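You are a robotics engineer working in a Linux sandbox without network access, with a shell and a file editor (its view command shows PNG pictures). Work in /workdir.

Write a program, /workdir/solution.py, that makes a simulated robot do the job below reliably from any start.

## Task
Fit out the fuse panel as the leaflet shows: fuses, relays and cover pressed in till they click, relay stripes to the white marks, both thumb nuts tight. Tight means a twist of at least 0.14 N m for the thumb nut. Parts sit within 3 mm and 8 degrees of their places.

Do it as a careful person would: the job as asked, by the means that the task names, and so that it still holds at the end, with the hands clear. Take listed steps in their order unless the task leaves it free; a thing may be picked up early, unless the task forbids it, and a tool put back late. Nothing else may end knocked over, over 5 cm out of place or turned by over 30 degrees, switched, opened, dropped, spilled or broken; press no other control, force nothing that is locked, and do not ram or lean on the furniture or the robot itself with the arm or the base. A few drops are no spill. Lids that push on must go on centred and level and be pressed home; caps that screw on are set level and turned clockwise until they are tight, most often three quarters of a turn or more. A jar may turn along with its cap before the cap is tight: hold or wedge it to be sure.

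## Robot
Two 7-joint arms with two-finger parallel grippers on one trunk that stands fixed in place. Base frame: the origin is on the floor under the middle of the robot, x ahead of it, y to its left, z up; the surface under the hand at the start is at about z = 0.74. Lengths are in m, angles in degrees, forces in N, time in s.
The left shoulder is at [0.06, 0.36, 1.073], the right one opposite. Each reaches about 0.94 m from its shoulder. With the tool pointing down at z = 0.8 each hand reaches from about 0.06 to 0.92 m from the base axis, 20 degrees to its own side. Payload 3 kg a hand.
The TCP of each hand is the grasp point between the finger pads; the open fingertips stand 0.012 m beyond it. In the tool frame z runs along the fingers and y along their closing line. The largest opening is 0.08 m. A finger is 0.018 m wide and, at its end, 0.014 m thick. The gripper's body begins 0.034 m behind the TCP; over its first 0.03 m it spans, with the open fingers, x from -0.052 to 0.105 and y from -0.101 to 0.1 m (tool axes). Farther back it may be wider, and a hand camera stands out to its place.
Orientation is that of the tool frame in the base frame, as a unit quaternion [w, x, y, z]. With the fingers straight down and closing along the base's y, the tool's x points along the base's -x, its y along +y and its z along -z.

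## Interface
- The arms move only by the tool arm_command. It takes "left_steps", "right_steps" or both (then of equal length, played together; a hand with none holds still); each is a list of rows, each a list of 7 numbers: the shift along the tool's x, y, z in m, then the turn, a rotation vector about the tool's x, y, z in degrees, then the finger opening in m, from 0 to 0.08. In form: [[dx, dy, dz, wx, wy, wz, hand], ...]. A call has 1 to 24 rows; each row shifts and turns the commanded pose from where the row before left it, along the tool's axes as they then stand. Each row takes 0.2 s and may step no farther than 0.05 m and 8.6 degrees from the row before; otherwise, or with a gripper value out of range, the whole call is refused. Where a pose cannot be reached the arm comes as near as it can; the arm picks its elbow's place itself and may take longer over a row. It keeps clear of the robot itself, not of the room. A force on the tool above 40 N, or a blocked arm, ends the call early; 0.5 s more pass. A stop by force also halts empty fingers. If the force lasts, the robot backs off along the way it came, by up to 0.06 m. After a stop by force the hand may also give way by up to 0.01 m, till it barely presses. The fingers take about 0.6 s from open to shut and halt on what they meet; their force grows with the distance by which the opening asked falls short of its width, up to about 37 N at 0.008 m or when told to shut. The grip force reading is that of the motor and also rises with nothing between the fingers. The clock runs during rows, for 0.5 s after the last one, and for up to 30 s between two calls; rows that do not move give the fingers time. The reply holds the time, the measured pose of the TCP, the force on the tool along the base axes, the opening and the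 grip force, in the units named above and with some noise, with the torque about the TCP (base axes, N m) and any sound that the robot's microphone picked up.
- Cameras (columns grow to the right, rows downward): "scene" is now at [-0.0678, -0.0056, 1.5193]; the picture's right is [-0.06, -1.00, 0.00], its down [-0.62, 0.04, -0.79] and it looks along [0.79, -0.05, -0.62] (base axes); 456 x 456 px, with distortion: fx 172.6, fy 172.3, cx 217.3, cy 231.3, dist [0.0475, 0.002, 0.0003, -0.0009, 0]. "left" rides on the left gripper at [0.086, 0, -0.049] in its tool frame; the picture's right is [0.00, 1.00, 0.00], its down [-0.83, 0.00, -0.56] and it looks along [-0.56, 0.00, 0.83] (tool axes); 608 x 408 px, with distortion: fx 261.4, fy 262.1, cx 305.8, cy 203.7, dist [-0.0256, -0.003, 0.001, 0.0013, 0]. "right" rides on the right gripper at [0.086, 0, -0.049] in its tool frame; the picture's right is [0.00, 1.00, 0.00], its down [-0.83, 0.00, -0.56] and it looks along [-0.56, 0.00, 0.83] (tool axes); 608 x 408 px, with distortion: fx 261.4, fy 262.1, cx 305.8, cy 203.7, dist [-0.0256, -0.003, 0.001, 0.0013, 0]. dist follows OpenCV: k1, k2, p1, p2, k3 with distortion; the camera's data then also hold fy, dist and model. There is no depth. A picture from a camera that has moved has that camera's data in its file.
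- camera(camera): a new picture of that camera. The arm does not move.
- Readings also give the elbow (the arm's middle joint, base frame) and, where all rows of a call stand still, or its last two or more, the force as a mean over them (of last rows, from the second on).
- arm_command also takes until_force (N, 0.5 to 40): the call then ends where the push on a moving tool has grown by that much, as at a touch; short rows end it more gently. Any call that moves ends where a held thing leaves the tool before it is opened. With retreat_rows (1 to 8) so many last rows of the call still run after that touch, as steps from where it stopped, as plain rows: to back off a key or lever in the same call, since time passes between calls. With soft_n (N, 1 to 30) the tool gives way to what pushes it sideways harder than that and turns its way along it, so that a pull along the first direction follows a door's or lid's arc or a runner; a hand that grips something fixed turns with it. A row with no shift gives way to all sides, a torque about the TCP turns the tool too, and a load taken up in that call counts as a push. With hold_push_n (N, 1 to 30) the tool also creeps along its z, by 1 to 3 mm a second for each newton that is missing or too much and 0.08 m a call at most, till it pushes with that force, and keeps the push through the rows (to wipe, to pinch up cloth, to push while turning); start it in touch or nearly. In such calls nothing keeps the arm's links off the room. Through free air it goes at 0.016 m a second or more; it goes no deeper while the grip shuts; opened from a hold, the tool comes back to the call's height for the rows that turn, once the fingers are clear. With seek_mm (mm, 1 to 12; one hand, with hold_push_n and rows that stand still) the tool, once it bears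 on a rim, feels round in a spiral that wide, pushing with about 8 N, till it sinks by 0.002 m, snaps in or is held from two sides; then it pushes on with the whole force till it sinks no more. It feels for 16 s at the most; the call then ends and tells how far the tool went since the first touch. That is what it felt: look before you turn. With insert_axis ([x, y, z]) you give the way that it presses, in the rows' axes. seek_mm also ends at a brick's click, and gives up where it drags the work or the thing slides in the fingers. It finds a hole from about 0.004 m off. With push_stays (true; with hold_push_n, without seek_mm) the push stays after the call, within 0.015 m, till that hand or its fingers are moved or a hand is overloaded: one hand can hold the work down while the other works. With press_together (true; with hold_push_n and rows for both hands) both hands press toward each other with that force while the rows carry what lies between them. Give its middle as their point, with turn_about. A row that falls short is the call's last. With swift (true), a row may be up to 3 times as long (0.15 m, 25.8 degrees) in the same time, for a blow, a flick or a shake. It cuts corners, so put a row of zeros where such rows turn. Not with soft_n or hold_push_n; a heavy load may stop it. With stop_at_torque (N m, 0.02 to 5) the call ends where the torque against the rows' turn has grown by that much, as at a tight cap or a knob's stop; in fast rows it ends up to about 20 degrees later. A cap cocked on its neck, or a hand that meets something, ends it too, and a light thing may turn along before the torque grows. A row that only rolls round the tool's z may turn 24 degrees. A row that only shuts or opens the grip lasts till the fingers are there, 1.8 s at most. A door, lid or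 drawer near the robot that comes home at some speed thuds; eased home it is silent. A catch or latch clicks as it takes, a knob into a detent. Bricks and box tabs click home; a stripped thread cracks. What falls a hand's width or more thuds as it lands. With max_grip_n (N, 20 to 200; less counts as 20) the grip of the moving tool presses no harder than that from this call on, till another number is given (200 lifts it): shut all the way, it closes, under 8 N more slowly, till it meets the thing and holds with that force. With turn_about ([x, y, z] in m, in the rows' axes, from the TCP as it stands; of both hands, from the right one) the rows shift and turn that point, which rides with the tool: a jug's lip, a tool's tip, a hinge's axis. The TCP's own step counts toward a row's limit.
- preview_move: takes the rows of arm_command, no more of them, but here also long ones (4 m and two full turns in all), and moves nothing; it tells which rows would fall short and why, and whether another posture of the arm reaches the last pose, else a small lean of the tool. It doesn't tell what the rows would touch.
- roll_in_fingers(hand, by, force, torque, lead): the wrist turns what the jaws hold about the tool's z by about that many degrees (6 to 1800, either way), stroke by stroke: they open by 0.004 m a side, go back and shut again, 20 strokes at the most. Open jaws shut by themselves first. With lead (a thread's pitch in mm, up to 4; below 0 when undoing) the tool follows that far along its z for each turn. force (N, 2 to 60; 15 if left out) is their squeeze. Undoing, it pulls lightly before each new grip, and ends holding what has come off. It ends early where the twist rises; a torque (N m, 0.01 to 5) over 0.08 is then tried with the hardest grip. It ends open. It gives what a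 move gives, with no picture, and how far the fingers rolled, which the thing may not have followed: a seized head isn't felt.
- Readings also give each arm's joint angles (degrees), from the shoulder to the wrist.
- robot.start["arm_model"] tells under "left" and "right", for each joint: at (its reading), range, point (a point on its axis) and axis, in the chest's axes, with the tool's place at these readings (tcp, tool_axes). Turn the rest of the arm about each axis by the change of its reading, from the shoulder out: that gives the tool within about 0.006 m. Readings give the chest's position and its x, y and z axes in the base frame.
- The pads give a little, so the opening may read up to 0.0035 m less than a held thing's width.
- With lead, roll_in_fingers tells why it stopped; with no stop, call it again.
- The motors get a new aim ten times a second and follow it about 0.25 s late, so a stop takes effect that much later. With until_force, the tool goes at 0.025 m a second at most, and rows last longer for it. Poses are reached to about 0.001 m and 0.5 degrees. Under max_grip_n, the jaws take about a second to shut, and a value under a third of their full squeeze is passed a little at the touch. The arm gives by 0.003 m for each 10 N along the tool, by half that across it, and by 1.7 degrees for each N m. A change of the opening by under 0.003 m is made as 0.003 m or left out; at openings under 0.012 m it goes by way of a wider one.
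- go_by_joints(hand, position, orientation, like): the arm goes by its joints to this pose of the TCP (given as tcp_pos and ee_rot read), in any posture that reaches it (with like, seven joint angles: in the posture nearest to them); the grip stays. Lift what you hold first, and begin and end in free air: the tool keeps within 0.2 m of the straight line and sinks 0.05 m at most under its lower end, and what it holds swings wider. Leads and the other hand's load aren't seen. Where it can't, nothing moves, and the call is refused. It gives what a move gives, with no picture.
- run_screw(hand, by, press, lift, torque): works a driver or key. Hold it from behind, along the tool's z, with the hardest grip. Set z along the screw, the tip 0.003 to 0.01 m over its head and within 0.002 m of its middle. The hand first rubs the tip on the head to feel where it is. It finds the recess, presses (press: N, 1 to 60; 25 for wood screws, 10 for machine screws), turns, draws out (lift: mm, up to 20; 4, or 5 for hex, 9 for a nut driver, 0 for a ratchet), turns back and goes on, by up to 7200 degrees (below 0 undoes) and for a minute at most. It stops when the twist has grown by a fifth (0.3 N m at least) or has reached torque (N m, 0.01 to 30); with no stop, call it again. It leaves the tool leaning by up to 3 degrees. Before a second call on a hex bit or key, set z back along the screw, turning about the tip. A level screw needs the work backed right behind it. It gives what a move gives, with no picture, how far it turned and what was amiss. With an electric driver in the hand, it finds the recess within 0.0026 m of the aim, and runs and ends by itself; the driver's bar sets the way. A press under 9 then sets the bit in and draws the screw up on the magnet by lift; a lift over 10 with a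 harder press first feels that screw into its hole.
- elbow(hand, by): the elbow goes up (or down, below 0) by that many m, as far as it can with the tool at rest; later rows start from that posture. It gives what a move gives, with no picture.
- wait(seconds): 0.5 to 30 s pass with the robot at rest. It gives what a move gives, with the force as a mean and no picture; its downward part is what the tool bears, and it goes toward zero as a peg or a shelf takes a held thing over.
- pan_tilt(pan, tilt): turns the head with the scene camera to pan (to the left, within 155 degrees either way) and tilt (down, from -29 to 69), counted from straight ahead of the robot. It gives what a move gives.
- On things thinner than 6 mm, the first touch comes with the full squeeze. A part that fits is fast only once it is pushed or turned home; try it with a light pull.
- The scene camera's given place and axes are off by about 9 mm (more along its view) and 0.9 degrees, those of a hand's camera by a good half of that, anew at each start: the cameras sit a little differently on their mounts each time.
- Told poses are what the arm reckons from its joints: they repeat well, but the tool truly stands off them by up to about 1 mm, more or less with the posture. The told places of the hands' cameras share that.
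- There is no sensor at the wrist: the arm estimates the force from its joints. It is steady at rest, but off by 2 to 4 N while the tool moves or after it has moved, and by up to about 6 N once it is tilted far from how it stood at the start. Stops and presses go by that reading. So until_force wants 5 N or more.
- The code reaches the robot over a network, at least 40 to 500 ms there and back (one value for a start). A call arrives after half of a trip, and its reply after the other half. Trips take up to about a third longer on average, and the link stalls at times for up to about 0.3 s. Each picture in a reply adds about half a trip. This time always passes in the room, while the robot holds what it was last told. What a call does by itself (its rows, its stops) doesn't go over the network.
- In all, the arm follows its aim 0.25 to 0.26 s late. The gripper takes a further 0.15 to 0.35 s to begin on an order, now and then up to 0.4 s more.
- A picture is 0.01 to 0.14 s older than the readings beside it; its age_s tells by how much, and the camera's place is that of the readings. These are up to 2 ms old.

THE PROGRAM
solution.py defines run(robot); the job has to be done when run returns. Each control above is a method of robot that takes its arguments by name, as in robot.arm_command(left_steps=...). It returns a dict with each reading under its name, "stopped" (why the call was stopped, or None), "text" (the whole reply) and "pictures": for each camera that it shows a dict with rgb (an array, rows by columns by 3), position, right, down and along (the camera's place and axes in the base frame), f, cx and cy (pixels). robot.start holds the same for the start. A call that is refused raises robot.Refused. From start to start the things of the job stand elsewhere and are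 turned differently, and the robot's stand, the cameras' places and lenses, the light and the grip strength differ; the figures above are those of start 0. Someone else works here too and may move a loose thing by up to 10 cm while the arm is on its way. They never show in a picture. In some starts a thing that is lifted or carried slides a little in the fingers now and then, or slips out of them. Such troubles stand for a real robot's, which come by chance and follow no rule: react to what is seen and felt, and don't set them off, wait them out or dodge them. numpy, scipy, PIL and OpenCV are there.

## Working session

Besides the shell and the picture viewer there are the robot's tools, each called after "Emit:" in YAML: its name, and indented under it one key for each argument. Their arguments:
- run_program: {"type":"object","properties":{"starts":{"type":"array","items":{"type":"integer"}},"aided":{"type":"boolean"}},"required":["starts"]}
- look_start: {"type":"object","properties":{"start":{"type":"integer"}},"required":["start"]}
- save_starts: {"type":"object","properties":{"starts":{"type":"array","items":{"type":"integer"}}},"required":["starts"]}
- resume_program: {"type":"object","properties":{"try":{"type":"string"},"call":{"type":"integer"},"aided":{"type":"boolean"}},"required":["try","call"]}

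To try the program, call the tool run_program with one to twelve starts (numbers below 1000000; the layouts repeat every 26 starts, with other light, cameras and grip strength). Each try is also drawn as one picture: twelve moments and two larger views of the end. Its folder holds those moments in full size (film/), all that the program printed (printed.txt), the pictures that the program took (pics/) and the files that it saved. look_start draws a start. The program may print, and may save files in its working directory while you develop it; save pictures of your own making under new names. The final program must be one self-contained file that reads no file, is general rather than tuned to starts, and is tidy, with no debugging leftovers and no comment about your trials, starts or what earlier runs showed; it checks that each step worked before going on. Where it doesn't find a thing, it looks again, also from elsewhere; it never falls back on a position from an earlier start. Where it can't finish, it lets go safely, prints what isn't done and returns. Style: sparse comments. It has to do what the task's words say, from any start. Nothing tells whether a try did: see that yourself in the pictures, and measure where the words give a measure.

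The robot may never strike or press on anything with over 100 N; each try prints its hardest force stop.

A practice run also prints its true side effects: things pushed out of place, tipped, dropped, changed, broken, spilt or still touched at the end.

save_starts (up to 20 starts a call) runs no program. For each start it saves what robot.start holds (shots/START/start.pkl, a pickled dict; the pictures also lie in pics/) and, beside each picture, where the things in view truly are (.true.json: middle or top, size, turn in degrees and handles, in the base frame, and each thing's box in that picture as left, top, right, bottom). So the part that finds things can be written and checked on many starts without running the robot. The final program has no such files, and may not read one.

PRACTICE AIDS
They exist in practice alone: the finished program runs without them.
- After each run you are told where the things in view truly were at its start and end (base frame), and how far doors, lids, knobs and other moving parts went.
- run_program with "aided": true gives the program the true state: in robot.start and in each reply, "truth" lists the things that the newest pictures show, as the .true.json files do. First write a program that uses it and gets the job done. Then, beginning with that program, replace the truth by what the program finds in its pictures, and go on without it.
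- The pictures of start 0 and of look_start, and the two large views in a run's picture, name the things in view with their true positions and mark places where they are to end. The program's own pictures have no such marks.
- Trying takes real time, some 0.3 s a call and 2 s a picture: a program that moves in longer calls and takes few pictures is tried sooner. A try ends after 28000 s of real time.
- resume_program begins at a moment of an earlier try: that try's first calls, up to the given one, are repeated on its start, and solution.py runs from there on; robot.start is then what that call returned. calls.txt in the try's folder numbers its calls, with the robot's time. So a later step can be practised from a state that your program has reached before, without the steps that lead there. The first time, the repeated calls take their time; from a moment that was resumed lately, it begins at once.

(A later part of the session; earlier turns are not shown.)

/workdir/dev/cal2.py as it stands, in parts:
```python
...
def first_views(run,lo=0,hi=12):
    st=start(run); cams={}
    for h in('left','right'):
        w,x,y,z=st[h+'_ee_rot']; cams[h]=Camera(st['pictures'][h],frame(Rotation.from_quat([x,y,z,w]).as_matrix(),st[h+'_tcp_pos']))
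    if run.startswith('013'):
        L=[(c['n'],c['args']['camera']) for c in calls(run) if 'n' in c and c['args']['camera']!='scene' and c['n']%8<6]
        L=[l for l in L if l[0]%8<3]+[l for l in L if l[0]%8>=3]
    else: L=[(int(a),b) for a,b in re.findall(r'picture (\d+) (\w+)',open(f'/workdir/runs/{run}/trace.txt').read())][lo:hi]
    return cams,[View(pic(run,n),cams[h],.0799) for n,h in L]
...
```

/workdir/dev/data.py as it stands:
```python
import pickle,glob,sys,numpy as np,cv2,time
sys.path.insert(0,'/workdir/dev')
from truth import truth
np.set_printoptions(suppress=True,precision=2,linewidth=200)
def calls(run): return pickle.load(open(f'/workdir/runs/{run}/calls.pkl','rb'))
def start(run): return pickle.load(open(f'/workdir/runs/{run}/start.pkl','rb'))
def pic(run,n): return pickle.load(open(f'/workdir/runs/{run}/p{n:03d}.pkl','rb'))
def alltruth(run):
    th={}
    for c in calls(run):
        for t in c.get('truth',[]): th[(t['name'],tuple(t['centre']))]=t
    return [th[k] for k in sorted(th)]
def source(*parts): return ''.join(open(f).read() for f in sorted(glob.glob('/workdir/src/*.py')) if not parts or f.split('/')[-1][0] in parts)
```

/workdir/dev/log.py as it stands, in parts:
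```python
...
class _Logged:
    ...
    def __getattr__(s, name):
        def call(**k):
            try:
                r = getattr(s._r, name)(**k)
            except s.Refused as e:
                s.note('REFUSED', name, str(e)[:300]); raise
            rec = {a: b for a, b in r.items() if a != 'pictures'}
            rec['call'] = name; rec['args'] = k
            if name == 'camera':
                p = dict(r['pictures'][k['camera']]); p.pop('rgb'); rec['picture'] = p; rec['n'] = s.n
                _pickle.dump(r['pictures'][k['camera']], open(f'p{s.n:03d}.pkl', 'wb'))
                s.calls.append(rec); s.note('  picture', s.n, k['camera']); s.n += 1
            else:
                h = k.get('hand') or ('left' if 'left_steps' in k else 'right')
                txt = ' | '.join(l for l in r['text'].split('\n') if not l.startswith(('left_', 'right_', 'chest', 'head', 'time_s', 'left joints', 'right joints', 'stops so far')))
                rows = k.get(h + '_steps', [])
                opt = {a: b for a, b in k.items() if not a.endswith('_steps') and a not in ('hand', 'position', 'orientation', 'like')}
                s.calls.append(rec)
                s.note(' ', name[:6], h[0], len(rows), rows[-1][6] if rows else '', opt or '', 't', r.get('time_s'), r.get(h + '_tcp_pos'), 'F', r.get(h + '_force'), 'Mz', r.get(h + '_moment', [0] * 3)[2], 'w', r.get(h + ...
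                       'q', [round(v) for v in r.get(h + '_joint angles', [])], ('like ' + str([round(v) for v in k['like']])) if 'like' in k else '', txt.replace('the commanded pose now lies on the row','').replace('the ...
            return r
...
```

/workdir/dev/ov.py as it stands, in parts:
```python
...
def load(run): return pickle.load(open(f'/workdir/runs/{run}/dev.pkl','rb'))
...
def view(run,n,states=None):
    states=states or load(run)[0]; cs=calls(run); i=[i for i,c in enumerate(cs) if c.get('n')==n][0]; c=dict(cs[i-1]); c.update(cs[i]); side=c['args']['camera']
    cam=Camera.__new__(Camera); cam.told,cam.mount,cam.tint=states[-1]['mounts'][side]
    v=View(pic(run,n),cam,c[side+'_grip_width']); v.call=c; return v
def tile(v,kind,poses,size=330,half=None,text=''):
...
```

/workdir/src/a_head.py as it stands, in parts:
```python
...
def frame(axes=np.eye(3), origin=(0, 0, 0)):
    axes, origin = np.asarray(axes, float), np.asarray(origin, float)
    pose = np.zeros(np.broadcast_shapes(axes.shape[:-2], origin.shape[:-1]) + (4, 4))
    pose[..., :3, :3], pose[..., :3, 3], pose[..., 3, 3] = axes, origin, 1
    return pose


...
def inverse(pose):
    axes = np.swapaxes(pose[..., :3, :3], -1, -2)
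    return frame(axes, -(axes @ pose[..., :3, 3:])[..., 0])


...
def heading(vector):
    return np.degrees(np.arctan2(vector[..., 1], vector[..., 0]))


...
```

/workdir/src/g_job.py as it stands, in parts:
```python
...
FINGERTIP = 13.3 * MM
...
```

Emit:
run_program:
  starts: [12,2,19,23,13,22,15,16,1]
  aided: true

```text
start 12: the program ran to its end; ended at 1816 s after 949 calls; force stops 2, the hardest at 40 N; side effects: none; picture: runs/022_start12/film.png
truly, at the start (base frame, m): copper link middle [0.522, -0.188, 0.755], turned 19.0 degrees; green fuse middle [0.81, 0.016, 0.749], turned -101.0 degrees; yellow fuse middle [0.806, 0.073, 0.744], turned -95.0 degrees; orange fuse middle [0.552, 0.163, 0.744], turned -95.0 degrees; yellow fuse middle [0.559, -0.016, 0.744], turned 59.0 degrees; blue fuse middle [0.602, 0.045, 0.744], turned 114.0 degrees; green fuse middle [0.87, 0.207, 0.744], turned 23.0 degrees; red fuse middle [0.656, 0.42, 0.744], turned 71.0 degrees; yellow fuse middle [0.794, 0.167, 0.744], turned -24.0 degrees; black relay middle [0.702, -0.37, 0.753], turned 119.0 degrees; blue relay middle [0.816, -0.27, 0.753], turned 115.0 degrees; black relay middle [0.841, -0.403, 0.753], turned 123.0 degrees; brown relay middle [0.596, -0.113, 0.753], turned -79.0 degrees; thumb nut middle [0.695, -0.481, 0.746], turned 175.0 degrees; thumb nut middle [0.532, -0.301, 0.746], turned 173.0 degrees; fuse cover middle [0.84, 0.343, 0.76], turned 77.0 degrees
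truly, at the end (base frame, m): copper link middle [0.715, -0.116, 0.77], turned -90.0 degrees; green fuse middle [0.681, 0.102, 0.779], turned -90.0 degrees; yellow fuse middle [0.681, -0.052, 0.779], turned -90.0 degrees; orange fuse middle [0.681, 0.058, 0.779], turned -90.0 degrees; yellow fuse middle [0.681, 0.036, 0.779], turned 90.0 degrees; blue fuse middle [0.681, 0.014, 0.779], turned -90.0 degrees; green fuse middle [0.681, -0.008, 0.779], turned 90.0 degrees; red fuse middle [0.681, -0.03, 0.779], turned 90.0 degrees; yellow fuse middle [0.681, 0.08, 0.779], turned 90.0 degrees; black relay middle [0.758, 0.003, 0.778], turned -90.0 degrees; blue relay middle [0.758, 0.053, 0.778], turned -90.0 degrees; black relay middle [0.758, 0.103, 0.778], turned -90.0 degrees; brown relay middle [0.758, -0.047, 0.778], turned -90.0 degrees; thumb nut middle [0.689, -0.117, 0.778], turned -4.0 degrees; thumb nut middle [0.741, -0.117, 0.778], turned -53.0 degrees; fuse cover middle [0.68, 0.025, 0.781], turned 90.0 degrees
The panel is fitted out.
EV drag; lay_; lay_; lay_; lay_; yellow fuse 2@387 pick: the jaws missed it; lay_

start 2: the program ran to its end; ended at 1744 s after 994 calls; force stops 0; side effects: none; picture: runs/022_start2/film.png
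truly, at the start (base frame, m): copper link middle [0.584, -0.275, 0.755], turned 2.0 degrees; green fuse middle [0.426, 0.223, 0.744], turned 34.0 degrees; yellow fuse middle [0.759, 0.058, 0.748], turned 68.0 degrees; orange fuse middle [0.755, 0.267, 0.744], turned -53.0 degrees; yellow fuse middle [0.832, 0.253, 0.744], turned -2.0 degrees; blue fuse middle [0.599, 0.161, 0.747], turned 99.0 degrees; green fuse middle [0.756, 0.113, 0.744], turned 97.0 degrees; red fuse middle [0.5, 0.102, 0.744], turned -155.0 degrees; yellow fuse middle [0.497, 0.19, 0.744], turned -51.0 degrees; black relay middle [0.51, -0.172, 0.753], turned -68.0 degrees; blue relay middle [0.676, -0.422, 0.753], turned -81.0 degrees; black relay middle [0.785, -0.049, 0.759], turned -8.0 degrees; brown relay middle [0.512, 0.015, 0.753], turned -5.0 degrees; thumb nut middle [0.436, -0.309, 0.746], turned 34.0 degrees; thumb nut middle [0.47, -0.062, 0.746], turned -56.0 degrees; fuse cover middle [0.932, 0.332, 0.76], turned 163.0 degrees
truly, at the end (base frame, m): copper link middle [0.666, -0.117, 0.77], turned -90.0 degrees; green fuse middle [0.631, 0.102, 0.779], turned 90.0 degrees; yellow fuse middle [0.631, 0.036, 0.779], turned 90.0 degrees; orange fuse middle [0.631, 0.058, 0.779], turned 90.0 degrees; yellow fuse middle [0.631, -0.052, 0.779], turned -90.0 degrees; blue fuse middle [0.631, 0.014, 0.779], turned 90.0 degrees; green fuse middle [0.631, -0.008, 0.779], turned 90.0 degrees; red fuse middle [0.631, -0.03, 0.779], turned 90.0 degrees; yellow fuse middle [0.631, 0.08, 0.779], turned 90.0 degrees; black relay middle [0.708, 0.102, 0.779], turned -90.0 degrees; blue relay middle [0.708, 0.053, 0.778], turned -90.0 degrees; black relay middle [0.708, 0.003, 0.778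], turned -90.0 degrees; brown relay middle [0.708, -0.047, 0.778], turned -90.0 degrees; thumb nut middle [0.639, -0.117, 0.778], turned 176.0 degrees; thumb nut middle [0.691, -0.117, 0.778], turned 32.0 degrees; fuse cover middle [0.63, 0.025, 0.781], turned -90.0 degrees
The panel is fitted out.
EV black relay 1@62 pick: the fingers met something on their way down; lay_; black relay 1@103 lay_down: it slipped out of the fingers; green fuse 1@292 pick: the jaws missed it; lay_; lay_; lay_; thumb nut 2@836 pick: it slipped out of the fingers; lay_

start 19: the program ran to its end; ended at 1448 s after 893 calls; force stops 0; side effects: none; picture: runs/022_start19/film.png
truly, at the start (base frame, m): copper link middle [0.569, -0.235, 0.755], turned -12.0 degrees; green fuse middle [0.762, -0.02, 0.748], turned -160.0 degrees; yellow fuse middle [0.688, 0.187, 0.745], turned -31.0 degrees; orange fuse middle [0.606, 0.429, 0.744], turned -76.0 degrees; yellow fuse middle [0.79, 0.201, 0.744], turned 18.0 degrees; blue fuse middle [0.673, 0.413, 0.744], turned 52.0 degrees; green fuse middle [0.537, 0.166, 0.744], turned -108.0 degrees; red fuse middle [0.743, 0.443, 0.744], turned 167.0 degrees; yellow fuse middle [0.413, 0.288, 0.744], turned -45.0 degrees; black relay middle [0.493, -0.067, 0.753], turned -155.0 degrees; blue relay middle [0.849, -0.271, 0.753], turned 172.0 degrees; black relay middle [0.469, -0.38, 0.753], turned -93.0 degrees; brown relay middle [0.82, -0.351, 0.753], turned 4.0 degrees; thumb nut middle [0.794, -0.276, 0.746], turned 56.0 degrees; thumb nut middle [0.503, -0.008, 0.746], turned 150.0 degrees; fuse cover middle [0.847, 0.295, 0.76], turned 156.0 degrees
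truly, at the end (base frame, m): copper link middle [0.665, -0.116, 0.77], turned -90.0 degrees; green fuse middle [0.631, -0.008, 0.779], turned 90.0 degrees; yellow fuse middle [0.631, 0.036, 0.779], turned -90.0 degrees; orange fuse middle [0.631, 0.058, 0.779], turned 90.0 degrees; yellow fuse middle [0.631, -0.052, 0.779], turned 90.0 degrees; blue fuse middle [0.631, 0.014, 0.779], turned 90.0 degrees; green fuse middle [0.631, 0.102, 0.779], turned -90.0 degrees; red fuse middle [0.631, -0.03, 0.779], turned 90.0 degrees; yellow fuse middle [0.631, 0.08, 0.779], turned 90.0 degrees; black relay middle [0.708, 0.003, 0.778], turned -90.0 degrees; blue relay middle [0.708, 0.053, 0.778], turned -90.0 degrees; black relay middle [0.708, 0.102, 0.778], turned -90.0 degrees; brown relay middle [0.708, -0.047, 0.778], turned -90.0 degrees; thumb nut middle [0.691, -0.117, 0.778], turned -160.0 degrees; thumb nut middle [0.639, -0.117, 0.778], turned -93.0 degrees; fuse cover middle [0.63, 0.025, 0.781], turned 90.0 degrees
The panel is fitted out.
EV lay_; lay_; lay_

start 23: the program ran to its end; ended at 2009 s after 1124 calls; force stops 0; side effects: none; picture: runs/022_start23/film.png
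truly, at the start (base frame, m): copper link middle [0.444, -0.146, 0.755], turned 15.0 degrees; green fuse middle [0.511, 0.095, 0.744], turned -10.0 degrees; yellow fuse middle [0.436, 0.37, 0.744], turned -134.0 degrees; orange fuse middle [0.623, 0.213, 0.745], turned 80.0 degrees; yellow fuse middle [0.791, 0.232, 0.744], turned -180.0 degrees; blue fuse middle [0.545, 0.23, 0.744], turned 137.0 degrees; green fuse middle [0.515, 0.362, 0.744], turned 47.0 degrees; red fuse middle [0.842, 0.32, 0.744], turned -34.0 degrees; yellow fuse middle [0.799, 0.138, 0.748], turned 9.0 degrees; black relay middle [0.792, -0.281, 0.753], turned 174.0 degrees; blue relay middle [0.764, -0.084, 0.753], turned 5.0 degrees; black relay middle [0.791, -0.185, 0.753], turned -105.0 degrees; brown relay middle [0.759, 0.064, 0.757], turned -161.0 degrees; thumb nut middle [0.668, -0.372, 0.746], turned 105.0 degrees; thumb nut middle [0.81, -0.015, 0.746], turned 171.0 degrees; fuse cover middle [0.759, 0.359, 0.76], turned -89.0 degrees
truly, at the end (base frame, m): copper link middle [0.664, -0.066, 0.77], turned -90.0 degrees; green fuse middle [0.631, 0.042, 0.779], turned 90.0 degrees; yellow fuse middle [0.631, 0.13, 0.779], turned 90.0 degrees; orange fuse middle [0.631, 0.108, 0.779], turned 90.0 degrees; yellow fuse middle [0.631, -0.002, 0.779], turned 90.0 degrees; blue fuse middle [0.631, 0.064, 0.779], turned 90.0 degrees; green fuse middle [0.631, 0.152, 0.779], turned 90.0 degrees; red fuse middle [0.631, 0.02, 0.779], turned 90.0 degrees; yellow fuse middle [0.631, 0.086, 0.779], turned -90.0 degrees; black relay middle [0.708, 0.153, 0.778], turned -90.0 degrees; blue relay middle [0.708, 0.103, 0.778], turned -90.0 degrees; black relay middle [0.708, 0.053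, 0.778], turned -90.0 degrees; brown relay middle [0.708, 0.003, 0.778], turned -90.0 degrees; thumb nut middle [0.639, -0.067, 0.778], turned -92.0 degrees; thumb nut middle [0.691, -0.067, 0.778], turned 75.0 degrees; fuse cover middle [0.63, 0.075, 0.781], turned -90.0 degrees
The panel is fitted out.
EV black relay 1@59 pick: the jaws missed it; lay_; lay_; lay_; lay_; lay_; lay_; lay_; lay_

start 13: the program ran to its end; ended at 1860 s after 1215 calls; force stops 0; side effects: none; picture: runs/022_start13/film.png
truly, at the start (base frame, m): copper link middle [0.486, -0.152, 0.755], turned 16.0 degrees; green fuse middle [0.814, 0.124, 0.744], turned -92.0 degrees; yellow fuse middle [0.769, 0.188, 0.744], turned 33.0 degrees; orange fuse middle [0.628, 0.178, 0.744], turned -137.0 degrees; yellow fuse middle [0.441, 0.264, 0.744], turned 169.0 degrees; blue fuse middle [0.442, 0.339, 0.744], turned 167.0 degrees; green fuse middle [0.804, 0.254, 0.744], turned 169.0 degrees; red fuse middle [0.832, 0.171, 0.744], turned -27.0 degrees; yellow fuse middle [0.794, 0.024, 0.748], turned -5.0 degrees; black relay middle [0.812, -0.102, 0.753], turned -20.0 degrees; blue relay middle [0.592, -0.213, 0.753], turned -105.0 degrees; black relay middle [0.501, -0.416, 0.753], turned -43.0 degrees; brown relay middle [0.802, -0.06, 0.758], turned 81.0 degrees; thumb nut middle [0.79, -0.154, 0.746], turned 90.0 degrees; thumb nut middle [0.695, -0.179, 0.746], turned 35.0 degrees; fuse cover middle [0.871, 0.393, 0.76], turned 110.0 degrees
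truly, at the end (base frame, m): copper link middle [0.665, -0.116, 0.77], turned -90.0 degrees; green fuse middle [0.631, -0.008, 0.779], turned -90.0 degrees; yellow fuse middle [0.63, 0.036, 0.779], turned 90.0 degrees; orange fuse middle [0.631, 0.058, 0.779], turned -90.0 degrees; yellow fuse middle [0.631, 0.08, 0.779], turned 90.0 degrees; blue fuse middle [0.631, 0.014, 0.779], turned 90.0 degrees; green fuse middle [0.631, 0.102, 0.779], turned 90.0 degrees; red fuse middle [0.631, -0.03, 0.779], turned 90.0 degrees; yellow fuse middle [0.631, -0.052, 0.779], turned 90.0 degrees; black relay middle [0.708, 0.002, 0.779], turned -90.0 degrees; blue relay middle [0.708, 0.052, 0.778], turned -90.0 degrees; black relay middle [0.708, 0.103, 0.778], turned -90.0 degrees; brown relay middle [0.708, -0.047, 0.778], turned -90.0 degrees; thumb nut middle [0.639, -0.117, 0.778], turned -90.0 degrees; thumb nut middle [0.691, -0.117, 0.781], turned -91.0 degrees; fuse cover middle [0.63, 0.025, 0.781], turned 90.0 degrees
The panel is fitted out.
EV black relay 1@61 lay_down: it slipped out of the fingers; black relay 1@80 lay_down: it slipped out of the fingers; blue relay 2@142 pick: it slipped out of the fingers; black relay 3@211 pick: it slipped out of the fingers; lay_; black relay 3@261 pick: the fingers met something on their way down; black relay 3@282 pick: the fingers met something on their way down; black relay 3@304 pick: the fingers met something on their way down; lay_; lay_; brown relay 4@415 hand_over: it slipped out of the fingers; lay_; green fuse 6@779 press_in: it slipped out of the fingers; lay_; lay_

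start 22: the program ran to its end; ended at 1624 s after 933 calls; force stops 0; side effects: none; picture: runs/022_start22/film.png
truly, at the start (base frame, m): copper link middle [0.529, -0.301, 0.755], turned -9.0 degrees; green fuse middle [0.694, 0.174, 0.763], turned 81.0 degrees; yellow fuse middle [0.463, 0.209, 0.744], turned 160.0 degrees; orange fuse middle [0.761, 0.147, 0.744], turned -22.0 degrees; yellow fuse middle [0.482, 0.266, 0.744], turned 156.0 degrees; blue fuse middle [0.547, 0.029, 0.744], turned -165.0 degrees; green fuse middle [0.54, 0.387, 0.744], turned 165.0 degrees; red fuse middle [0.495, 0.045, 0.744], turned 77.0 degrees; yellow fuse middle [0.64, 0.13, 0.744], turned 108.0 degrees; black relay middle [0.599, -0.483, 0.753], turned -61.0 degrees; blue relay middle [0.646, -0.255, 0.756], turned -167.0 degrees; black relay middle [0.386, -0.083, 0.753], turned 25.0 degrees; brown relay middle [0.821, -0.109, 0.753], turned 93.0 degrees; thumb nut middle [0.779, -0.208, 0.746], turned 67.0 degrees; thumb nut middle [0.865, -0.355, 0.746], turned -128.0 degrees; fuse cover middle [0.893, 0.214, 0.76], turned 41.0 degrees
truly, at the end (base frame, m): copper link middle [0.529, -0.301, 0.755], turned -9.0 degrees; green fuse middle [0.695, 0.177, 0.763], turned 102.0 degrees; yellow fuse middle [0.631, 0.03, 0.779], turned 90.0 degrees; orange fuse middle [0.631, 0.008, 0.779], turned 90.0 degrees; yellow fuse middle [0.631, -0.014, 0.779], turned 90.0 degrees; blue fuse middle [0.631, -0.036, 0.779], turned -90.0 degrees; green fuse middle [0.631, 0.052, 0.779], turned 90.0 degrees; red fuse middle [0.495, 0.045, 0.744], turned 77.0 degrees; yellow fuse middle [0.64, 0.13, 0.744], turned 108.0 degrees; black relay middle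 [0.708, -0.047, 0.778], turned -90.0 degrees; blue relay middle [0.708, 0.003, 0.778], turned -90.0 degrees; black relay middle [0.708, 0.053, 0.778], turned -90.0 degrees; brown relay middle [0.708, -0.097, 0.778], turned -90.0 degrees; thumb nut middle [0.779, -0.208, 0.746], turned 67.0 degrees; thumb nut middle [0.865, -0.355, 0.746], turned -128.0 degrees; fuse cover middle [0.898, 0.214, 0.76], turned 43.0 degrees
Not done: green fuse 6, red fuse 7, yellow fuse 8, main link, thumb nut 1, thumb nut 2, fuse cover
EV black relay 1@72 press_in: it slipped out of the fingers; survey; black relay 3@259 pick: the jaws missed it; black relay 3@279 pick: it is stuck; survey; lay_; black relay 3@396 hand_over: it slipped out of the fingers; brown relay 4@463 pick: the jaws missed it; lay_; survey; survey; survey

start 15: the program ran to its end; ended at 1712 s after 1073 calls; force stops 0; side effects: none; picture: runs/022_start15/film.png
truly, at the start (base frame, m): copper link middle [0.514, -0.133, 0.755], turned 34.0 degrees; green fuse middle [0.596, 0.261, 0.746], turned -163.0 degrees; yellow fuse middle [0.53, 0.329, 0.744], turned -26.0 degrees; orange fuse middle [0.525, 0.156, 0.744], turned 54.0 degrees; yellow fuse middle [0.76, 0.26, 0.744], turned 97.0 degrees; blue fuse middle [0.449, 0.276, 0.744], turned -100.0 degrees; green fuse middle [0.773, 0.123, 0.748], turned -177.0 degrees; red fuse middle [0.671, 0.208, 0.744], turned 87.0 degrees; yellow fuse middle [0.8, -0.044, 0.744], turned 99.0 degrees; black relay middle [0.847, -0.226, 0.753], turned 18.0 degrees; blue relay middle [0.629, -0.223, 0.755], turned -180.0 degrees; black relay middle [0.864, -0.296, 0.753], turned 89.0 degrees; brown relay middle [0.731, -0.322, 0.753],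 turned 133.0 degrees; thumb nut middle [0.546, 0.029, 0.746], turned -36.0 degrees; thumb nut middle [0.722, -0.123, 0.746], turned 144.0 degrees; fuse cover middle [0.874, 0.356, 0.76], turned 49.0 degrees
truly, at the end (base frame, m): copper link middle [0.665, -0.066, 0.77], turned -90.0 degrees; green fuse middle [0.631, 0.042, 0.779], turned 90.0 degrees; orange fuse middle [0.631, 0.108, 0.779], turned 90.0 degrees; yellow fuse middle [0.631, 0.086, 0.779], turned 90.0 degrees; blue fuse middle [0.631, 0.064, 0.779], turned 90.0 degrees; red fuse middle [0.631, 0.02, 0.779], turned 90.0 degrees; yellow fuse middle [0.631, -0.002, 0.779], turned -90.0 degrees; black relay middle [0.708, 0.053, 0.778], turned -90.0 degrees; blue relay middle [0.708, 0.103, 0.778], turned -90.0 degrees; black relay middle [0.708, 0.153, 0.778], turned -90.0 degrees; brown relay middle [0.708, 0.003, 0.778], turned -90.0 degrees; thumb nut middle [0.639, -0.067, 0.778], turned 38.0 degrees; thumb nut middle [0.691, -0.067, 0.778], turned -150.0 degrees; fuse cover middle [0.63, 0.075, 0.781], turned 90.0 degrees; fuse holder middle [0.66, 0.331, 0.749], turned -78.0 degrees; link rest middle [0.514, -0.133, 0.747], turned -56.0 degrees
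The panel is fitted out.
EV lay_; survey; lay_; lay_; lay_; lay_; lay_; lay_

start 16: the program ran to its end; ended at 1377 s after 938 calls; force stops 18, the hardest at 87 N; side effects: none; picture: runs/022_start16/film.png
truly, at the start (base frame, m): copper link middle [0.512, -0.206, 0.755], turned 13.0 degrees; green fuse middle [0.49, 0.398, 0.744], turned 146.0 degrees; yellow fuse middle [0.761, 0.234, 0.744], turned 7.0 degrees; orange fuse middle [0.697, 0.413, 0.744], turned 18.0 degrees; yellow fuse middle [0.514, 0.003, 0.744], turned 16.0 degrees; blue fuse middle [0.824, 0.069, 0.744], turned -163.0 degrees; green fuse middle [0.564, 0.064, 0.744], turned 74.0 degrees; red fuse middle [0.455, 0.147, 0.744], turned 71.0 degrees; yellow fuse middle [0.801, -0.09, 0.744], turned -54.0 degrees; black relay middle [0.621, -0.471, 0.753], turned 132.0 degrees; blue relay middle [0.781, -0.156, 0.753], turned -83.0 degrees; black relay middle [0.795, -0.006, 0.758], turned -24.0 degrees; brown relay middle [0.472, -0.055, 0.753], turned 46.0 degrees; thumb nut middle [0.608, -0.197, 0.746], turned -21.0 degrees; thumb nut middle [0.583, -0.259, 0.746], turned 149.0 degrees; fuse cover middle [0.859, 0.386, 0.76], turned -124.0 degrees
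truly, at the end (base frame, m): copper link middle [0.512, -0.206, 0.755], turned 13.0 degrees; green fuse middle [0.63, 0.102, 0.779], turned 90.0 degrees; yellow fuse middle [0.631, 0.08, 0.779], turned 90.0 degrees; orange fuse middle [0.697, 0.413, 0.744], turned 18.0 degrees; yellow fuse middle [0.438, 0.04, 0.744], turned 180.0 degrees; blue fuse middle [0.824, 0.069, 0.744], turned -163.0 degrees; green fuse middle [0.564, 0.064, 0.744], turned 74.0 degrees; red fuse middle [0.455, 0.147, 0.744], turned 71.0 degrees; yellow fuse middle [0.448, -0.036, 0.744], turned 143.0 degrees; black relay middle [0.708, 0.103, 0.778], turned -90.0 degrees; blue relay middle [0.708, 0.053, 0.778], turned -90.0 degrees; black relay middle [0.708, 0.003, 0.778], turned -90.0 degrees; brown relay middle [0.708, -0.047, 0.778], turned -90.0 degrees; thumb nut middle [0.608, -0.197, 0.746], turned -21.0 degrees; thumb nut middle [0.583, -0.259, 0.746], turned 149.0 degrees; fuse cover middle [0.859, 0.386, 0.76], turned -124.0 degrees
Not done: yellow fuse 2, orange fuse 3, yellow fuse 4, blue fuse 5, green fuse 6, red fuse 7, yellow fuse 8, main link, thumb nut 1, thumb nut 2, fuse cover
EV lay_; lay_; yellow fuse 2@330 press_in: it slipped out of the fingers; yellow fuse 2@372 press_in: it sits badly in the fingers; lay_; yellow fuse 2@424 press_in: the hand met something on its way; lay_; yellow fuse 2@472 press_in: it sits badly in the fingers; lay_; yellow fuse 2@521 press_in: it sits badly in the fingers; lay_; yellow fuse 2@572 press_in: it sits badly in the fingers; lay_; yellow fuse 2@622 press_in: it sits badly in the fingers; lay_; yellow fuse 2@668 press_in: the hand met something on its way; lay_; yellow fuse 2@721 press_in: the hand met something on its way; lay_; yellow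 fuse 2@769 press_in: it sits badly in the fingers; lay_; yellow fuse 2@815 press_in: the hand met something on its way; lay_; yellow fuse 2@861 press_in: the hand met something on its way; lay_; yellow fuse 2@910 press_in: it sits badly in the fingers; lay_

start 1: the program ran to its end; ended at 1915 s after 1039 calls; force stops 0; side effects: none; picture: runs/022_start1/film.png
truly, at the start (base frame, m): copper link middle [0.643, -0.185, 0.755], turned 4.0 degrees; green fuse middle [0.59, -0.004, 0.744], turned 97.0 degrees; yellow fuse middle [0.903, 0.247, 0.744], turned -16.0 degrees; orange fuse middle [0.743, 0.276, 0.763], turned 94.0 degrees; yellow fuse middle [0.6, 0.448, 0.744], turned -74.0 degrees; blue fuse middle [0.482, 0.073, 0.744], turned 0.0 degrees; green fuse middle [0.542, 0.342, 0.744], turned -127.0 degrees; red fuse middle [0.75, 0.209, 0.746], turned 166.0 degrees; yellow fuse middle [0.585, 0.054, 0.744], turned -174.0 degrees; black relay middle [0.82, 0.064, 0.761], turned -40.0 degrees; blue relay middle [0.472, -0.318, 0.753], turned 35.0 degrees; black relay middle [0.575, -0.313, 0.753], turned -140.0 degrees; brown relay middle [0.828, -0.116, 0.753], turned -82.0 degrees; thumb nut middle [0.546, -0.007, 0.746], turned 9.0 degrees; thumb nut middle [0.719, -0.122, 0.746], turned 13.0 degrees; fuse cover middle [0.823, 0.418, 0.76], turned -72.0 degrees
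truly, at the end (base frame, m): copper link middle [0.716, -0.067, 0.77], turned -91.0 degrees; green fuse middle [0.681, 0.042, 0.779], turned 90.0 degrees; yellow fuse middle [0.68, -0.002, 0.779], turned -90.0 degrees; orange fuse middle [0.681, 0.108, 0.779], turned 90.0 degrees; yellow fuse middle [0.681, 0.086, 0.779], turned 90.0 degrees; blue fuse middle [0.681, 0.064, 0.779], turned 90.0 degrees; green fuse middle [0.681, 0.152, 0.779], turned 90.0 degrees; red fuse middle [0.681, 0.02, 0.779], turned 90.0 degrees; yellow fuse middle [0.681, 0.13, 0.779], turned 90.0 degrees; black relay middle [0.758, 0.053, 0.778], turned -90.0 degrees; blue relay middle [0.757, 0.103, 0.778], turned -90.0 degrees; black relay middle [0.758, 0.153, 0.778], turned -90.0 degrees; brown relay middle [0.758, 0.003, 0.778], turned -90.0 degrees; thumb nut middle [0.689, -0.067, 0.778], turned 136.0 degrees; thumb nut middle [0.741, -0.067, 0.778], turned 120.0 degrees; fuse cover middle [0.68, 0.075, 0.781], turned -90.0 degrees
The panel is fitted out.
EV lay_; lay_; lay_; lay_; survey
```

```bash
cd /workdir; cd runs; awk '/>> screw_on .* thumb nut 2/{f=1} f' 022_start13/trace.txt | grep -v "picture" | sed 's/q \[[^]]*\]//; s/arm_co//; s/np.float64//g; s/the commanded pose is now the measured one//' | cut -c1-200 | awk '/>> fit/{exit} {print}' | grep -v " 1 0.02[0-9]* *t " | head -70
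```

```text
[1098] >> screw_on right thumb nut 2
[1098] >> start_thread right thumb nut 2
[1099]   go_by_ r 0   t 1680.3 [0.69, -0.1169, 0.8799] F [-1.7, -0.9, -2.6] Mz 0.07 w 0.02  like [17, 35, 4, 98, -3, 48, -177] 
[1100]    r 3 0.0  t 1681.5 [0.6894, -0.117, 0.8133] F [-0.7, -0.5, -0.3] Mz 0.05 w 0.02   
[1101]    r 1 0.0  t 1682.2 [0.6893, -0.1173, 0.8131] F [-0.3, -0.9, -0.8] Mz 0.02 w 0.02   
[1102] << find_held <thumb nut m0.00 [0.4, 0.0, 8.3] z[-0.0, 0.0, 1.0] x[-1.0, 0.0, -0.0] w21.0> 0.2500 = <thumb nut m0.70 [0.3, 0.1, 8.2] z[-0.0, -0.0, 1.0] x[-1.0, -0.0, -0.0] w21.0>
[1102] << panel_offset T([629.7, 25.4, 739.8] yaw180 tilt180) = [0.0, 0.0, 0.0]
[1103]    r 1 0.0  t 1683.1 [0.6905, -0.1171, 0.8064] F [-2.6, -0.3, -2.7] Mz -0.09 w 0.02   
[1104]    r 1 0.0  t 1684.0 [0.6894, -0.1167, 0.8003] F [-1.0, -1.5, -0.1] Mz 0.01 w 0.02   
[1105]    r 5 0.0 {'until_force': 7} t 1685.3 [0.6897, -0.117, 0.7946] F [-1.5, -2.6, 0.7] Mz 0.03 w 0.02   stopped in row 4 (right hand): FORCE; 's line, as far along as the tool got
[1106]    r 23 0.0 {'hold_push_n': 5, 'turn_about': [(0.0003395376067745204), (6.405161251960001e-05), 0]} t 1690.5 [0.6913, -0.1176, 0.7936] F [-1.0, -3.9, 5.6] Mz 0.16 w 0.02   
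[1107]    r 5 0.0 {'until_force': 7} t 1691.7 [0.6912, -0.1176, 0.7936] F [1.6, 0.5, -0.9] Mz 0.08 w 0.02   stopped in row 3 (right hand): FORCE; 's line, as far along as the tool got
[1107] << start_thread  = [690.06, -116.96, 786.4]
[1110]    r 12 0.029  t 1697.5 [0.6898, -0.1171, 0.7941] F [-2.4, -2.4, -1.5] Mz 0.02 w 0.029   
[1112]    r 1 0.0 {'max_grip_n': 24} t 1699.9 [0.69, -0.1166, 0.787] F [-1.7, -0.7, -0.4] Mz 0.24 w 0.0197   
[1113]    r 19 0.0 {'stop_at_torque': 0.28} t 1704.3 [0.6913, -0.1171, 0.7865] F [-0.3, -0.1, -0.5] Mz 0.08 w 0.019   
[1115]    r 12 0.029  t 1708.4 [0.6897, -0.1168, 0.7872] F [-1.8, -1.2, -0.4] Mz 0.1 w 0.029   
[1117]    r 1 0.0 {'max_grip_n': 24} t 1710.5 [0.6907, -0.1166, 0.787] F [0.1, -0.9, 0.1] Mz -0.04 w 0.0203   
[1118]    r 19 0.0 {'stop_at_torque': 0.28} t 1717.7 [0.6911, -0.1165, 0.786] F [1.9, 0.1, -0.2] Mz -0.02 w 0.0202   
[1120]    r 12 0.029  t 1722.6 [0.6901, -0.117, 0.7868] F [-1.9, -2.5, -0.6] Mz 0.09 w 0.0292   
[1122]    r 1 0.0 {'max_grip_n': 24} t 1724.8 [0.6902, -0.1169, 0.7877] F [-3.2, -0.6, 1.0] Mz -0.15 w 0.0199   
[1123]    r 19 0.0 {'stop_at_torque': 0.28} t 1728.4 [0.6909, -0.1156, 0.7874] F [-2.5, -1.8, -1.3] Mz -0.05 w 0.0191   stopped in row 8 (right hand): the torque grew by the amount asked; 
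[1125]    r 2 0.029  t 1730.5 [0.6911, -0.1156, 0.7878] F [-2.3, -1.8, -0.3] Mz 0.07 w 0.0292   
[1127]    r 1 0.0 {'max_grip_n': 200} t 1732.3 [0.6906, -0.1161, 0.7873] F [1.0, -1.2, 0.7] Mz 0.13 w 0.0197   
[1128]    r 12 0.0 {'stop_at_torque': 0.24} t 1735.3 [0.6908, -0.1162, 0.7872] F [3.0, 2.4, -0.1] Mz -0.01 w 0.0196   
[1130]    r 5 0.029  t 1738.3 [0.6903, -0.1169, 0.7874] F [-3.4, -1.8, -2.0] Mz -0.07 w 0.0296   
[1132]    r 1 0.0 {'max_grip_n': 24} t 1740.4 [0.6893, -0.1171, 0.7875] F [-1.3, -2.8, -0.4] Mz -0.16 w 0.02   
[1133]    r 20 0.0 {'stop_at_torque': 0.28} t 1741.7 [0.6895, -0.1164, 0.7873] F [-2.6, 0.2, -0.9] Mz -0.13 w 0.02   stopped in row 3 (right hand): the torque grew by the amount asked; 
[1135]    r 2 0.029  t 1744.3 [0.6893, -0.1162, 0.7872] F [-2.5, -2.6, -0.3] Mz 0.08 w 0.029   
[1137]    r 1 0.0 {'max_grip_n': 200} t 1746.3 [0.6902, -0.1171, 0.7874] F [-3.0, -0.6, 0.2] Mz 0.04 w 0.019   
[1138]    r 12 0.0 {'stop_at_torque': 0.24} t 1749.2 [0.6899, -0.1167, 0.7873] F [-1.2, -0.5, -1.2] Mz -0.09 w 0.019   
[1140]    r 2 0.029  t 1751.2 [0.6896, -0.1169, 0.7869] F [-1.9, -0.4, -0.8] Mz 0.0 w 0.0289   
[1142]    r 1 0.0 {'max_grip_n': 24} t 1753.5 [0.6905, -0.1167, 0.7881] F [-0.8, -2.1, -0.1] Mz -0.11 w 0.0199   
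[1143]    r 20 0.0 {'stop_at_torque': 0.28} t 1757.4 [0.6907, -0.117, 0.7877] F [-2.2, 0.7, -0.3] Mz 0.1 w 0.0191   stopped in row 10 (right hand): the torque grew by the amount asked; 
[1145]    r 2 0.029  t 1759.5 [0.6904, -0.1163, 0.7876] F [-2.2, -2.1, -1.3] Mz -0.02 w 0.0292   
[1147]    r 1 0.0 {'max_grip_n': 200} t 1761.5 [0.6916, -0.1179, 0.7876] F [-0.7, 0.8, -1.3] Mz -0.09 w 0.0196   
[1148]    r 12 0.0 {'stop_at_torque': 0.24} t 1763.4 [0.6913, -0.118, 0.7875] F [-2.1, -1.4, -1.3] Mz -0.17 w 0.0196   stopped in row 6 (right hand): the torque grew by the amount asked; 
[1150]    r 2 0.029  t 1765.3 [0.6911, -0.1174, 0.7877] F [-2.5, -0.3, -0.5] Mz -0.01 w 0.0296   
[1152]    r 1 0.0 {'max_grip_n': 200} t 1767.3 [0.6909, -0.1165, 0.7871] F [-0.4, -1.2, -1.1] Mz 0.08 w 0.0202   
[1153]    r 12 0.0 {'stop_at_torque': 0.24} t 1770.2 [0.691, -0.1164, 0.787] F [1.8, 2.9, -0.8] Mz 0.08 w 0.0202   
[1155]    r 5 0.029  t 1773.7 [0.6897, -0.117, 0.7869] F [-0.9, -1.1, -1.6] Mz 0.06 w 0.0292   
[1157]    r 1 0.0 {'max_grip_n': 24} t 1776.0 [0.6903, -0.117, 0.7872] F [-1.7, -0.9, -0.4] Mz -0.11 w 0.0204   
[1158]    r 20 0.0 {'stop_at_torque': 0.28} t 1782.1 [0.6915, -0.1164, 0.787] F [-2.1, -0.4, -1.5] Mz 0.06 w 0.0204   stopped in row 16 (right hand): the torque grew by the amount asked; 
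[1160]    r 2 0.029  t 1784.5 [0.6913, -0.1156, 0.7869] F [-1.0, -1.9, 0.6] Mz -0.01 w 0.0294   
[1162]    r 1 0.0 {'max_grip_n': 200} t 1786.3 [0.6898, -0.1175, 0.7876] F [-1.7, -1.6, -0.2] Mz -0.08 w 0.02   
[1163]    r 12 0.0 {'stop_at_torque': 0.24} t 1787.9 [0.6897, -0.1174, 0.7876] F [-2.5, -3.5, -0.4] Mz 0.13 w 0.02   stopped in row 4 (right hand): the torque grew by the amount asked; 
[1165]    r 2 0.029  t 1790.0 [0.6894, -0.1169, 0.7869] F [-2.0, -0.5, -2.4] Mz 0.09 w 0.029   
[1167]    r 1 0.0 {'max_grip_n': 200} t 1792.0 [0.6908, -0.117, 0.788] F [-2.3, -2.4, -2.2] Mz -0.03 w 0.0193   
[1168]    r 12 0.0 {'stop_at_torque': 0.24} t 1793.5 [0.6907, -0.117, 0.788] F [-1.6, -1.5, -1.9] Mz 0.13 w 0.0188   stopped in row 6 (right hand): the torque grew by the amount asked; 
[1170]    r 2 0.029  t 1795.7 [0.69, -0.1172, 0.8277] F [-1.9, -1.5, -0.2] Mz -0.04 w 0.0288   
[1170] >> prod right thumb nut 2 7
[1171]    r 1 0.0  t 1797.1 [0.6901, -0.1171, 0.828] F [-1.7, -0.9, 0.2] Mz 0.04 w 0.0   
[1172]    r 1 0.0  t 1797.8 [0.6905, -0.1168, 0.8144] F [-1.9, -1.4, -1.6] Mz 0.21 w 0.0   
[1173]    r 9 0.0 {'until_force': 7} t 1799.8 [0.6906, -0.1171, 0.7998] F [-1.8, -0.9, -1.1] Mz 0.24 w 0.0   stopped in row 7 (right hand): FORCE; 's line, as far along as the tool got
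[1174]    r 2 0.0  t 1800.8 [0.6908, -0.1167, 0.8493] F [-2.2, -2.5, -2.0] Mz 0.05 w 0.0   
[1174] << prod  = True
[1174] << screw_on  = <thumb nut m0.65 [691.2, -117.3, 785.4] z[0.01, -0.0, -1.0] x[0.33, -0.94, 0.0] w0.0>
[1174] << fit  = True
```

```bash
cd /workdir/runs; grep -n -B22 -A8 "press_in left yellow fuse 2 : it slipped\|press_in right yellow fuse 2 : it slipped" 022_start16/trace.txt | grep -v "picture" | sed 's/q \[[^]]*\]//; s/arm_co//; s/the commanded pose is now the measured one//' | cut -c1-260; grep "passed its limit" 022_start16/trace.txt | sed 's/q \[[^]]*\]//; s/(the readings.*//' | cut -c1-200 | head -8
```

```text
442-[315]    l 2 0.0  t 494.9 [0.7624, 0.235, 0.8091] F [-0.3, -1.3, -1.2] Mz 0.05 w 0.0269   
443-[315] << pick  = left
444-[315] >> hand_over left
445-[316]   go_by_ l 0   t 498.0 [0.4801, 0.0006, 0.8701] F [1.3, 0.5, -1.1] Mz -0.18 w 0.0269  like [27, 18, 9, 132, 88, 33, -134] 
446-[317]    l 1 0.0  t 498.7 [0.4802, 0.0005, 0.87] F [1.2, 0.4, -1.1] Mz -0.16 w 0.0269   
448-[318] << find_held <yellow fuse m0.00 [-8.9, 0.0, 11.5] z[1.0, 0.0, 0.0] x[-0.0, -0.0, 1.0] w27.9> 0.2500 = <yellow fuse m0.63 [-10.0, 0.1, 15.9] z[1.0, -0.0, -0.03] x[0.03, -0.0, 1.0] w27.9>
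449-[319]    r 1 0.045899999999999996  t 500.1 [0.4198, -0.4201, 1.0194] F [2.0, 0.6, 1.7] Mz 0.01 w 0.0451   
450-[320]   go_by_ r 0   t 504.0 [0.4803, -0.0839, 0.917] F [0.9, 0.4, 2.2] Mz -0.07 w 0.0451  like [19, 7, 4, 141, 86, 47, -139] 
451-[321]    r 2 0.045899999999999996  t 504.9 [0.4802, -0.0425, 0.8865] F [1.0, 1.4, 1.6] Mz -0.16 w 0.0451   
452-[322]    r 5 0.045899999999999996 {'until_force': 8} t 506.5 [0.4805, -0.028, 0.8749] F [2.7, 1.8, 2.0] Mz 0.11 w 0.0451   
453-[323]    r 1 0.0 {'max_grip_n': 200} t 508.2 [0.48, -0.0278, 0.8751] F [0.5, 1.4, 2.1] Mz -0.04 w 0.0283   
454-[324]    l 1 0.0439  t 509.3 [0.4801, 0.0004, 0.8701] F [-0.3, 0.1, -1.7] Mz 0.1 w 0.044   
455-[325]    l 3 0.0439  t 511.2 [0.4797, 0.0566, 0.927] F [0.8, -0.1, -1.3] Mz -0.07 w 0.044   
456-[326]   go_by_ l 0   t 514.8 [0.4197, 0.4194, 1.0194] F [0.2, -0.5, -0.1] Mz 0.1 w 0.044  like [-5, -29, -4, 156, -2, 53, -7] 
457-[327]    r 1 0.0  t 515.5 [0.4802, -0.0277, 0.8751] F [1.9, 1.7, -0.1] Mz -0.02 w 0.0283   
459-[328] << find_held <yellow fuse m0.00 [1.3, 0.0, 13.5] z[0.11, -0.01, 0.99] x[0.99, 0.0, -0.11] w29.3> 0.2500 = <yellow fuse m0.96 [1.6, -0.2, 14.1] z[0.12, -0.01, 0.99] x[0.99, 0.0, -0.12] w29.3>
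460-[328] << hand_over  = right
461-[328] >> press_in right yellow fuse 2
462-[329]   go_by_ r 0   t 519.0 [0.6286, 0.0805, 0.8795] F [-0.5, 2.2, -1.1] Mz -0.08 w 0.0283  like [32, 41, 6, 88, 2, 47, -56] 
463-[330]    r 2 0.0  t 520.0 [0.629, 0.0801, 0.8264] F [0.4, 0.7, 1.7] Mz 0.06 w 0.0   stopped in row 2 (right hand): the held thing left the tool; 
464:[330] !! SETBACK in press_in right yellow fuse 2 : it slipped out of the fingers
465-[330] >> stand_down 
466-[331]   go_by_ r 0   t 522.9 [0.4198, -0.4199, 1.02] F [1.7, 2.1, 0.0] Mz -0.06 w 0.0  like [-5, -29, -4, 155, -2, 53, -8] 
467-[331] >> fit yellow fuse 2
468-[331] >> inspect <yellow fuse m1.09 [507.4, 0.7, 744.6] z[0.96, 0.27, -0.0] x[-0.0, -0.0, -1.0] w0.0>
469-[332]   go_by_ l 0   t 526.0 [0.4969, 0.0034, 0.8387] F [-0.6, 0.2, -0.5] Mz 0.05 w 0.044  like [33, 24, 6, 124, -5, 32, 12] 
470-[333]    l 1 0.08  t 527.6 [0.4969, 0.0034, 0.8387] F [-0.2, 0.7, -0.7] Mz -0.03 w 0.0798   
471-[334]    l 1 0.08  t 528.4 [0.4969, 0.0034, 0.8387] F [-0.2, 0.6, -0.7] Mz -0.03 w 0.0798   
[416]   arm_co l 3 0.0  t 642.5 [0.6319, 0.0794, 0.8249] F [0.8, 0.7, 2.5] Mz 0.17 w 0.0286   stopped in row 3 (left hand): the force on the tool passed its limit at 87 N 
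[422]   arm_co l 4 0.0  t 648.0 [0.6325, 0.0831, 0.8246] F [-0.8, 0.5, 1.6] Mz 0.03 w 0.0286   stopped in row 4 (left hand): the force on the tool passed its limit at 47 N 
[424]   arm_co l 1 0.0  t 650.5 [0.6301, 0.0827, 0.825] F [-0.3, 0.7, 1.7] Mz 0.19 w 0.0286   stopped in row 1 (left hand): the force on the tool passed its limit at 57 N 
[468]   arm_co r 4 0.0  t 715.7 [0.631, 0.0823, 0.8304] F [1.2, 1.1, 4.7] Mz 0.11 w 0.0283   stopped in row 3 (right hand): the force on the tool passed its limit at 47 N 
[517]   arm_co l 3 0.0  t 786.9 [0.6306, 0.0777, 0.8288] F [-0.7, 0.6, -0.4] Mz 0.33 w 0.028   stopped in row 3 (left hand): the force on the tool passed its limit at 48 N 
[565]   arm_co r 3 0.0  t 855.6 [0.6296, 0.0813, 0.8249] F [0.7, -0.6, 0.7] Mz -0.04 w 0.0291   stopped in row 3 (right hand): the force on the tool passed its limit at 47 N 
[571]   arm_co r 4 0.0  t 861.5 [0.631, 0.0756, 0.8096] F [2.2, 2.1, 2.7] Mz 0.04 w 0.028   stopped in row 4 (right hand): the force on the tool passed its limit at 40 N 
[666]   arm_co r 3 0.0  t 1001.5 [0.6311, 0.0814, 0.8284] F [-0.6, 1.1, -1.0] Mz -0.15 w 0.028   stopped in row 3 (right hand): the force on the tool passed its limit at 82 N 
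```

```bash
cd /workdir/dev; cat > nuts.py <<'EOF'
"""nuts.py runs: strokes of each nut (g=grip, angle, * = torque stop, Mz change), prod height, true z"""
from ov import *
import glob
def pose(c,h):
    w,x,y,z=c[h+'_ee_rot']; return frame(Rotation.from_quat([x,y,z,w]).as_matrix(),c[h+'_tcp_pos'])
for run in sys.argv[1:]:
    run=os.path.basename(run); cs=calls(run); panel=load(run)[0][-1]['panel']; row=[]; tot=0; g=0
    for i,c in enumerate(cs):
        a=c['args']; h='left' if 'left_steps' in a else 'right'
        if 'max_grip_n' in a: g=a['max_grip_n']
        if 'stop_at_torque' in a:
            p=cs[i-1]; d=(heading((inverse(pose(p,h))@pose(c,h))[:3,0])+10)%360-10; tot+=d
            if c['stopped'] or g>100 or tot>1500: row.append(f"{'F' if g>100 else ''}{d:.0f}{'*' if c['stopped'] else ''}({c[h+'_moment'][2]-p[h+'_moment'][2]:+.2f})".replace('0.','.'))
            else: row.append('-')
        if a.get('until_force')==7 and row and c[h+'_grip_width']<.002:
            print(run[1:3]+'/'+run[9:],f"{tot:.0f} h{(c[h+'_tcp_pos'][2]-panel[2,3]-.045-FINGERTIP)*1e3:.1f}",' '.join(row)[-150:]); row=[]; tot=0
EOF
python3 nuts.py ../runs/019_start2[0145] ../runs/021_start1[478] ../runs/022_*
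```

```text
Traceback (most recent call last):
  File "/workdir/dev/nuts.py", line 7, in <module>
    run=os.path.basename(run); cs=calls(run); panel=load(run)[0][-1]['panel']; row=[]; tot=0; g=0
        ^^
NameError: name 'os' is not defined. Did you forget to import 'os'?
```

```bash
cd /workdir/dev; sed -i 's/^import glob/import glob,os/' nuts.py; python3 nuts.py ../runs/019_start2[0145] ../runs/021_start1[478] ../runs/022_*
```

```text
19/20 2038 h-0.5 - - 87*(+.20) F30(-.21) - - 205*(+.17) F30(-.34) 253(+.10) 250(-.20) 48*(-.03) F1*(+.06) F30(+.27) 48*(-.04) F30(+.23) 4*(+.06) F4*(+.04) F4*(-.01)
19/20 1963 h-0.7 - - - - - 251(+.05) 252(-.05) 183*(+.30) F2*(-.27) F17*(-.06)
19/21 2271 h-0.9 - - - - - - 249(-.03) 249(+.14) 250(+.19) F25*(-.07) F0*(+.20)
19/21 1994 h-0.9 - - - - - 254(+.00) 254(-.02) 196*(+.28) F1*(+.23) F22*(-.22)
19/24 2128 h-0.8 - - - - - - 248(-.10) 248(+.05) 38*(+.06) F19*(+.03) F30(-.12) 16*(+.11) F15*(-.06) F20*(+.02)
19/24 2013 h-0.8 - - - - - 252(+.01) 251(+.19) 252(-.16) F1*(-.18) F1*(+.05)
19/25 2121 h-1.4 140*(+.13) F30(+.02) - - - - - 259(-.02) 260(-.05) 38*(+.12) F30(-.04) 25*(+.21) F17*(-.14) F17*(+.04)
19/25 2007 h-0.4 - - - - - 256(+.07) 255(+.10) 206*(+.16) F5*(-.17) F11*(-.16)
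21/14 1997 h-0.5 21*(+.31) F30(-.09) - - - - - 250(+.13) 184*(+.06) F30(-.18) 187*(+.32) F5*(-.04) F20*(-.14)
21/14 1947 h-0.9 - - 61*(+.20) F30(+.08) - - - 252(+.01) 252(+.11) 52*(-.01) F4*(+.12) F15*(-.07)
21/17 1939 h-1.0 - - - - - 251(+.09) 251(+.07) 176*(+.05) F1*(+.09) F1*(+.00)
21/17 1970 h-1.0 - - - - - 256(-.04) 255(+.04) 153*(+.08) F3*(+.07) F27*(-.11)
21/18 1947 h-1.2 - - - - - 252(-.06) 252(+.00) 151*(+.10) F5*(-.02) F26*(-.01)
21/18 2030 h-1.3 - - - - - 261(+.00) 261(-.16) 34*(+.07) F30(+.03) 61*(+.10) F30(-.18) 16*(+.35) F18*(-.03) F19*(+.01)
22/1 2055 h-0.9 - - - - - 254(-.10) 254*(+.07) F30(-.30) 36*(+.12) F30(-.15) 154*(+.13) F1*(-.02) F19*(+.01)
22/1 2387 h-1.2 - - - - - 260(+.14) 260(-.10) 261(-.07) F2*(-.12) F30(-.25) 261(+.25) F7*(-.04) F4*(+.29)
22/12 2008 h-0.8 - - - - - 254(+.05) 253(+.15) 159*(-.04) F0*(+.17) F29(+.24) 3*(-.06) F20*(+.09) F20*(+.01)
22/12 1927 h-0.6 - - - - - 258(+.10) 257(-.07) 121*(+.07) F2*(+.14) F2*(+.00)
22/13 1941 h-0.9 - - - - - 252(-.04) 250(+.01) 162*(+.00) F1*(-.18) F25*(-.44)
22/13 1069 h1.7 - - 98*(+.10) F30(-.14) 29*(+.03) F30(-.13) 125*(+.21) F13*(-.08) F30(+.00) 191*(+.17) F8*(+.21) F9*(+.16)
22/15 1966 h-0.9 - - - 114*(+.24) F30(+.04) - - 261(-.17) 156*(+.12) F30(-.06) 35*(+.14) F28*(-.08) F3*(+.02)
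22/15 2068 h-0.4 - - - - 64*(+.08) F30(-.01) - 255(+.04) 255(+.01) 46*(+.16) F31(-.08) 27*(+.36) F30(+.22) 33*(+.33) F1*(-.11) F1*(+.02)
22/19 1963 h-0.6 - - - - - 250(+.27) 251(+.16) 206*(+.22) F2*(+.03) F1*(-.26)
22/19 1963 h-0.8 - - - - - 254(-.08) 253(+.08) 186*(-.17) F0*(-.02) F2*(-.07)
22/2 1918 h-0.8 - - - - - 251(+.14) 250(-.28) 163*(-.05) F2*(-.14) F1*(-.09)
22/2 1975 h-0.8 - - - - - 254(-.08) 253(+.11) 175*(+.10) F0*(-.13) F25*(-.40)
22/23 2228 h-1.0 - - - - - 67*(-.02) F30(-.10) 271(-.04) 251(-.01) 35*(+.10) F30(+.12) 275(-.06) F12*(-.13) F2*(-.09)
22/23 2859 h-1.0 (-.16) F30(-.26) 26*(+.17) F30(+.21) 279(+.23) F10*(+.09) F30(-.22) 52*(+.52) F30(-.22) 275(-.19) F11*(+.07) F30(-.03) 100*(+.13) F6*(+.03) F17*(+.14)
```

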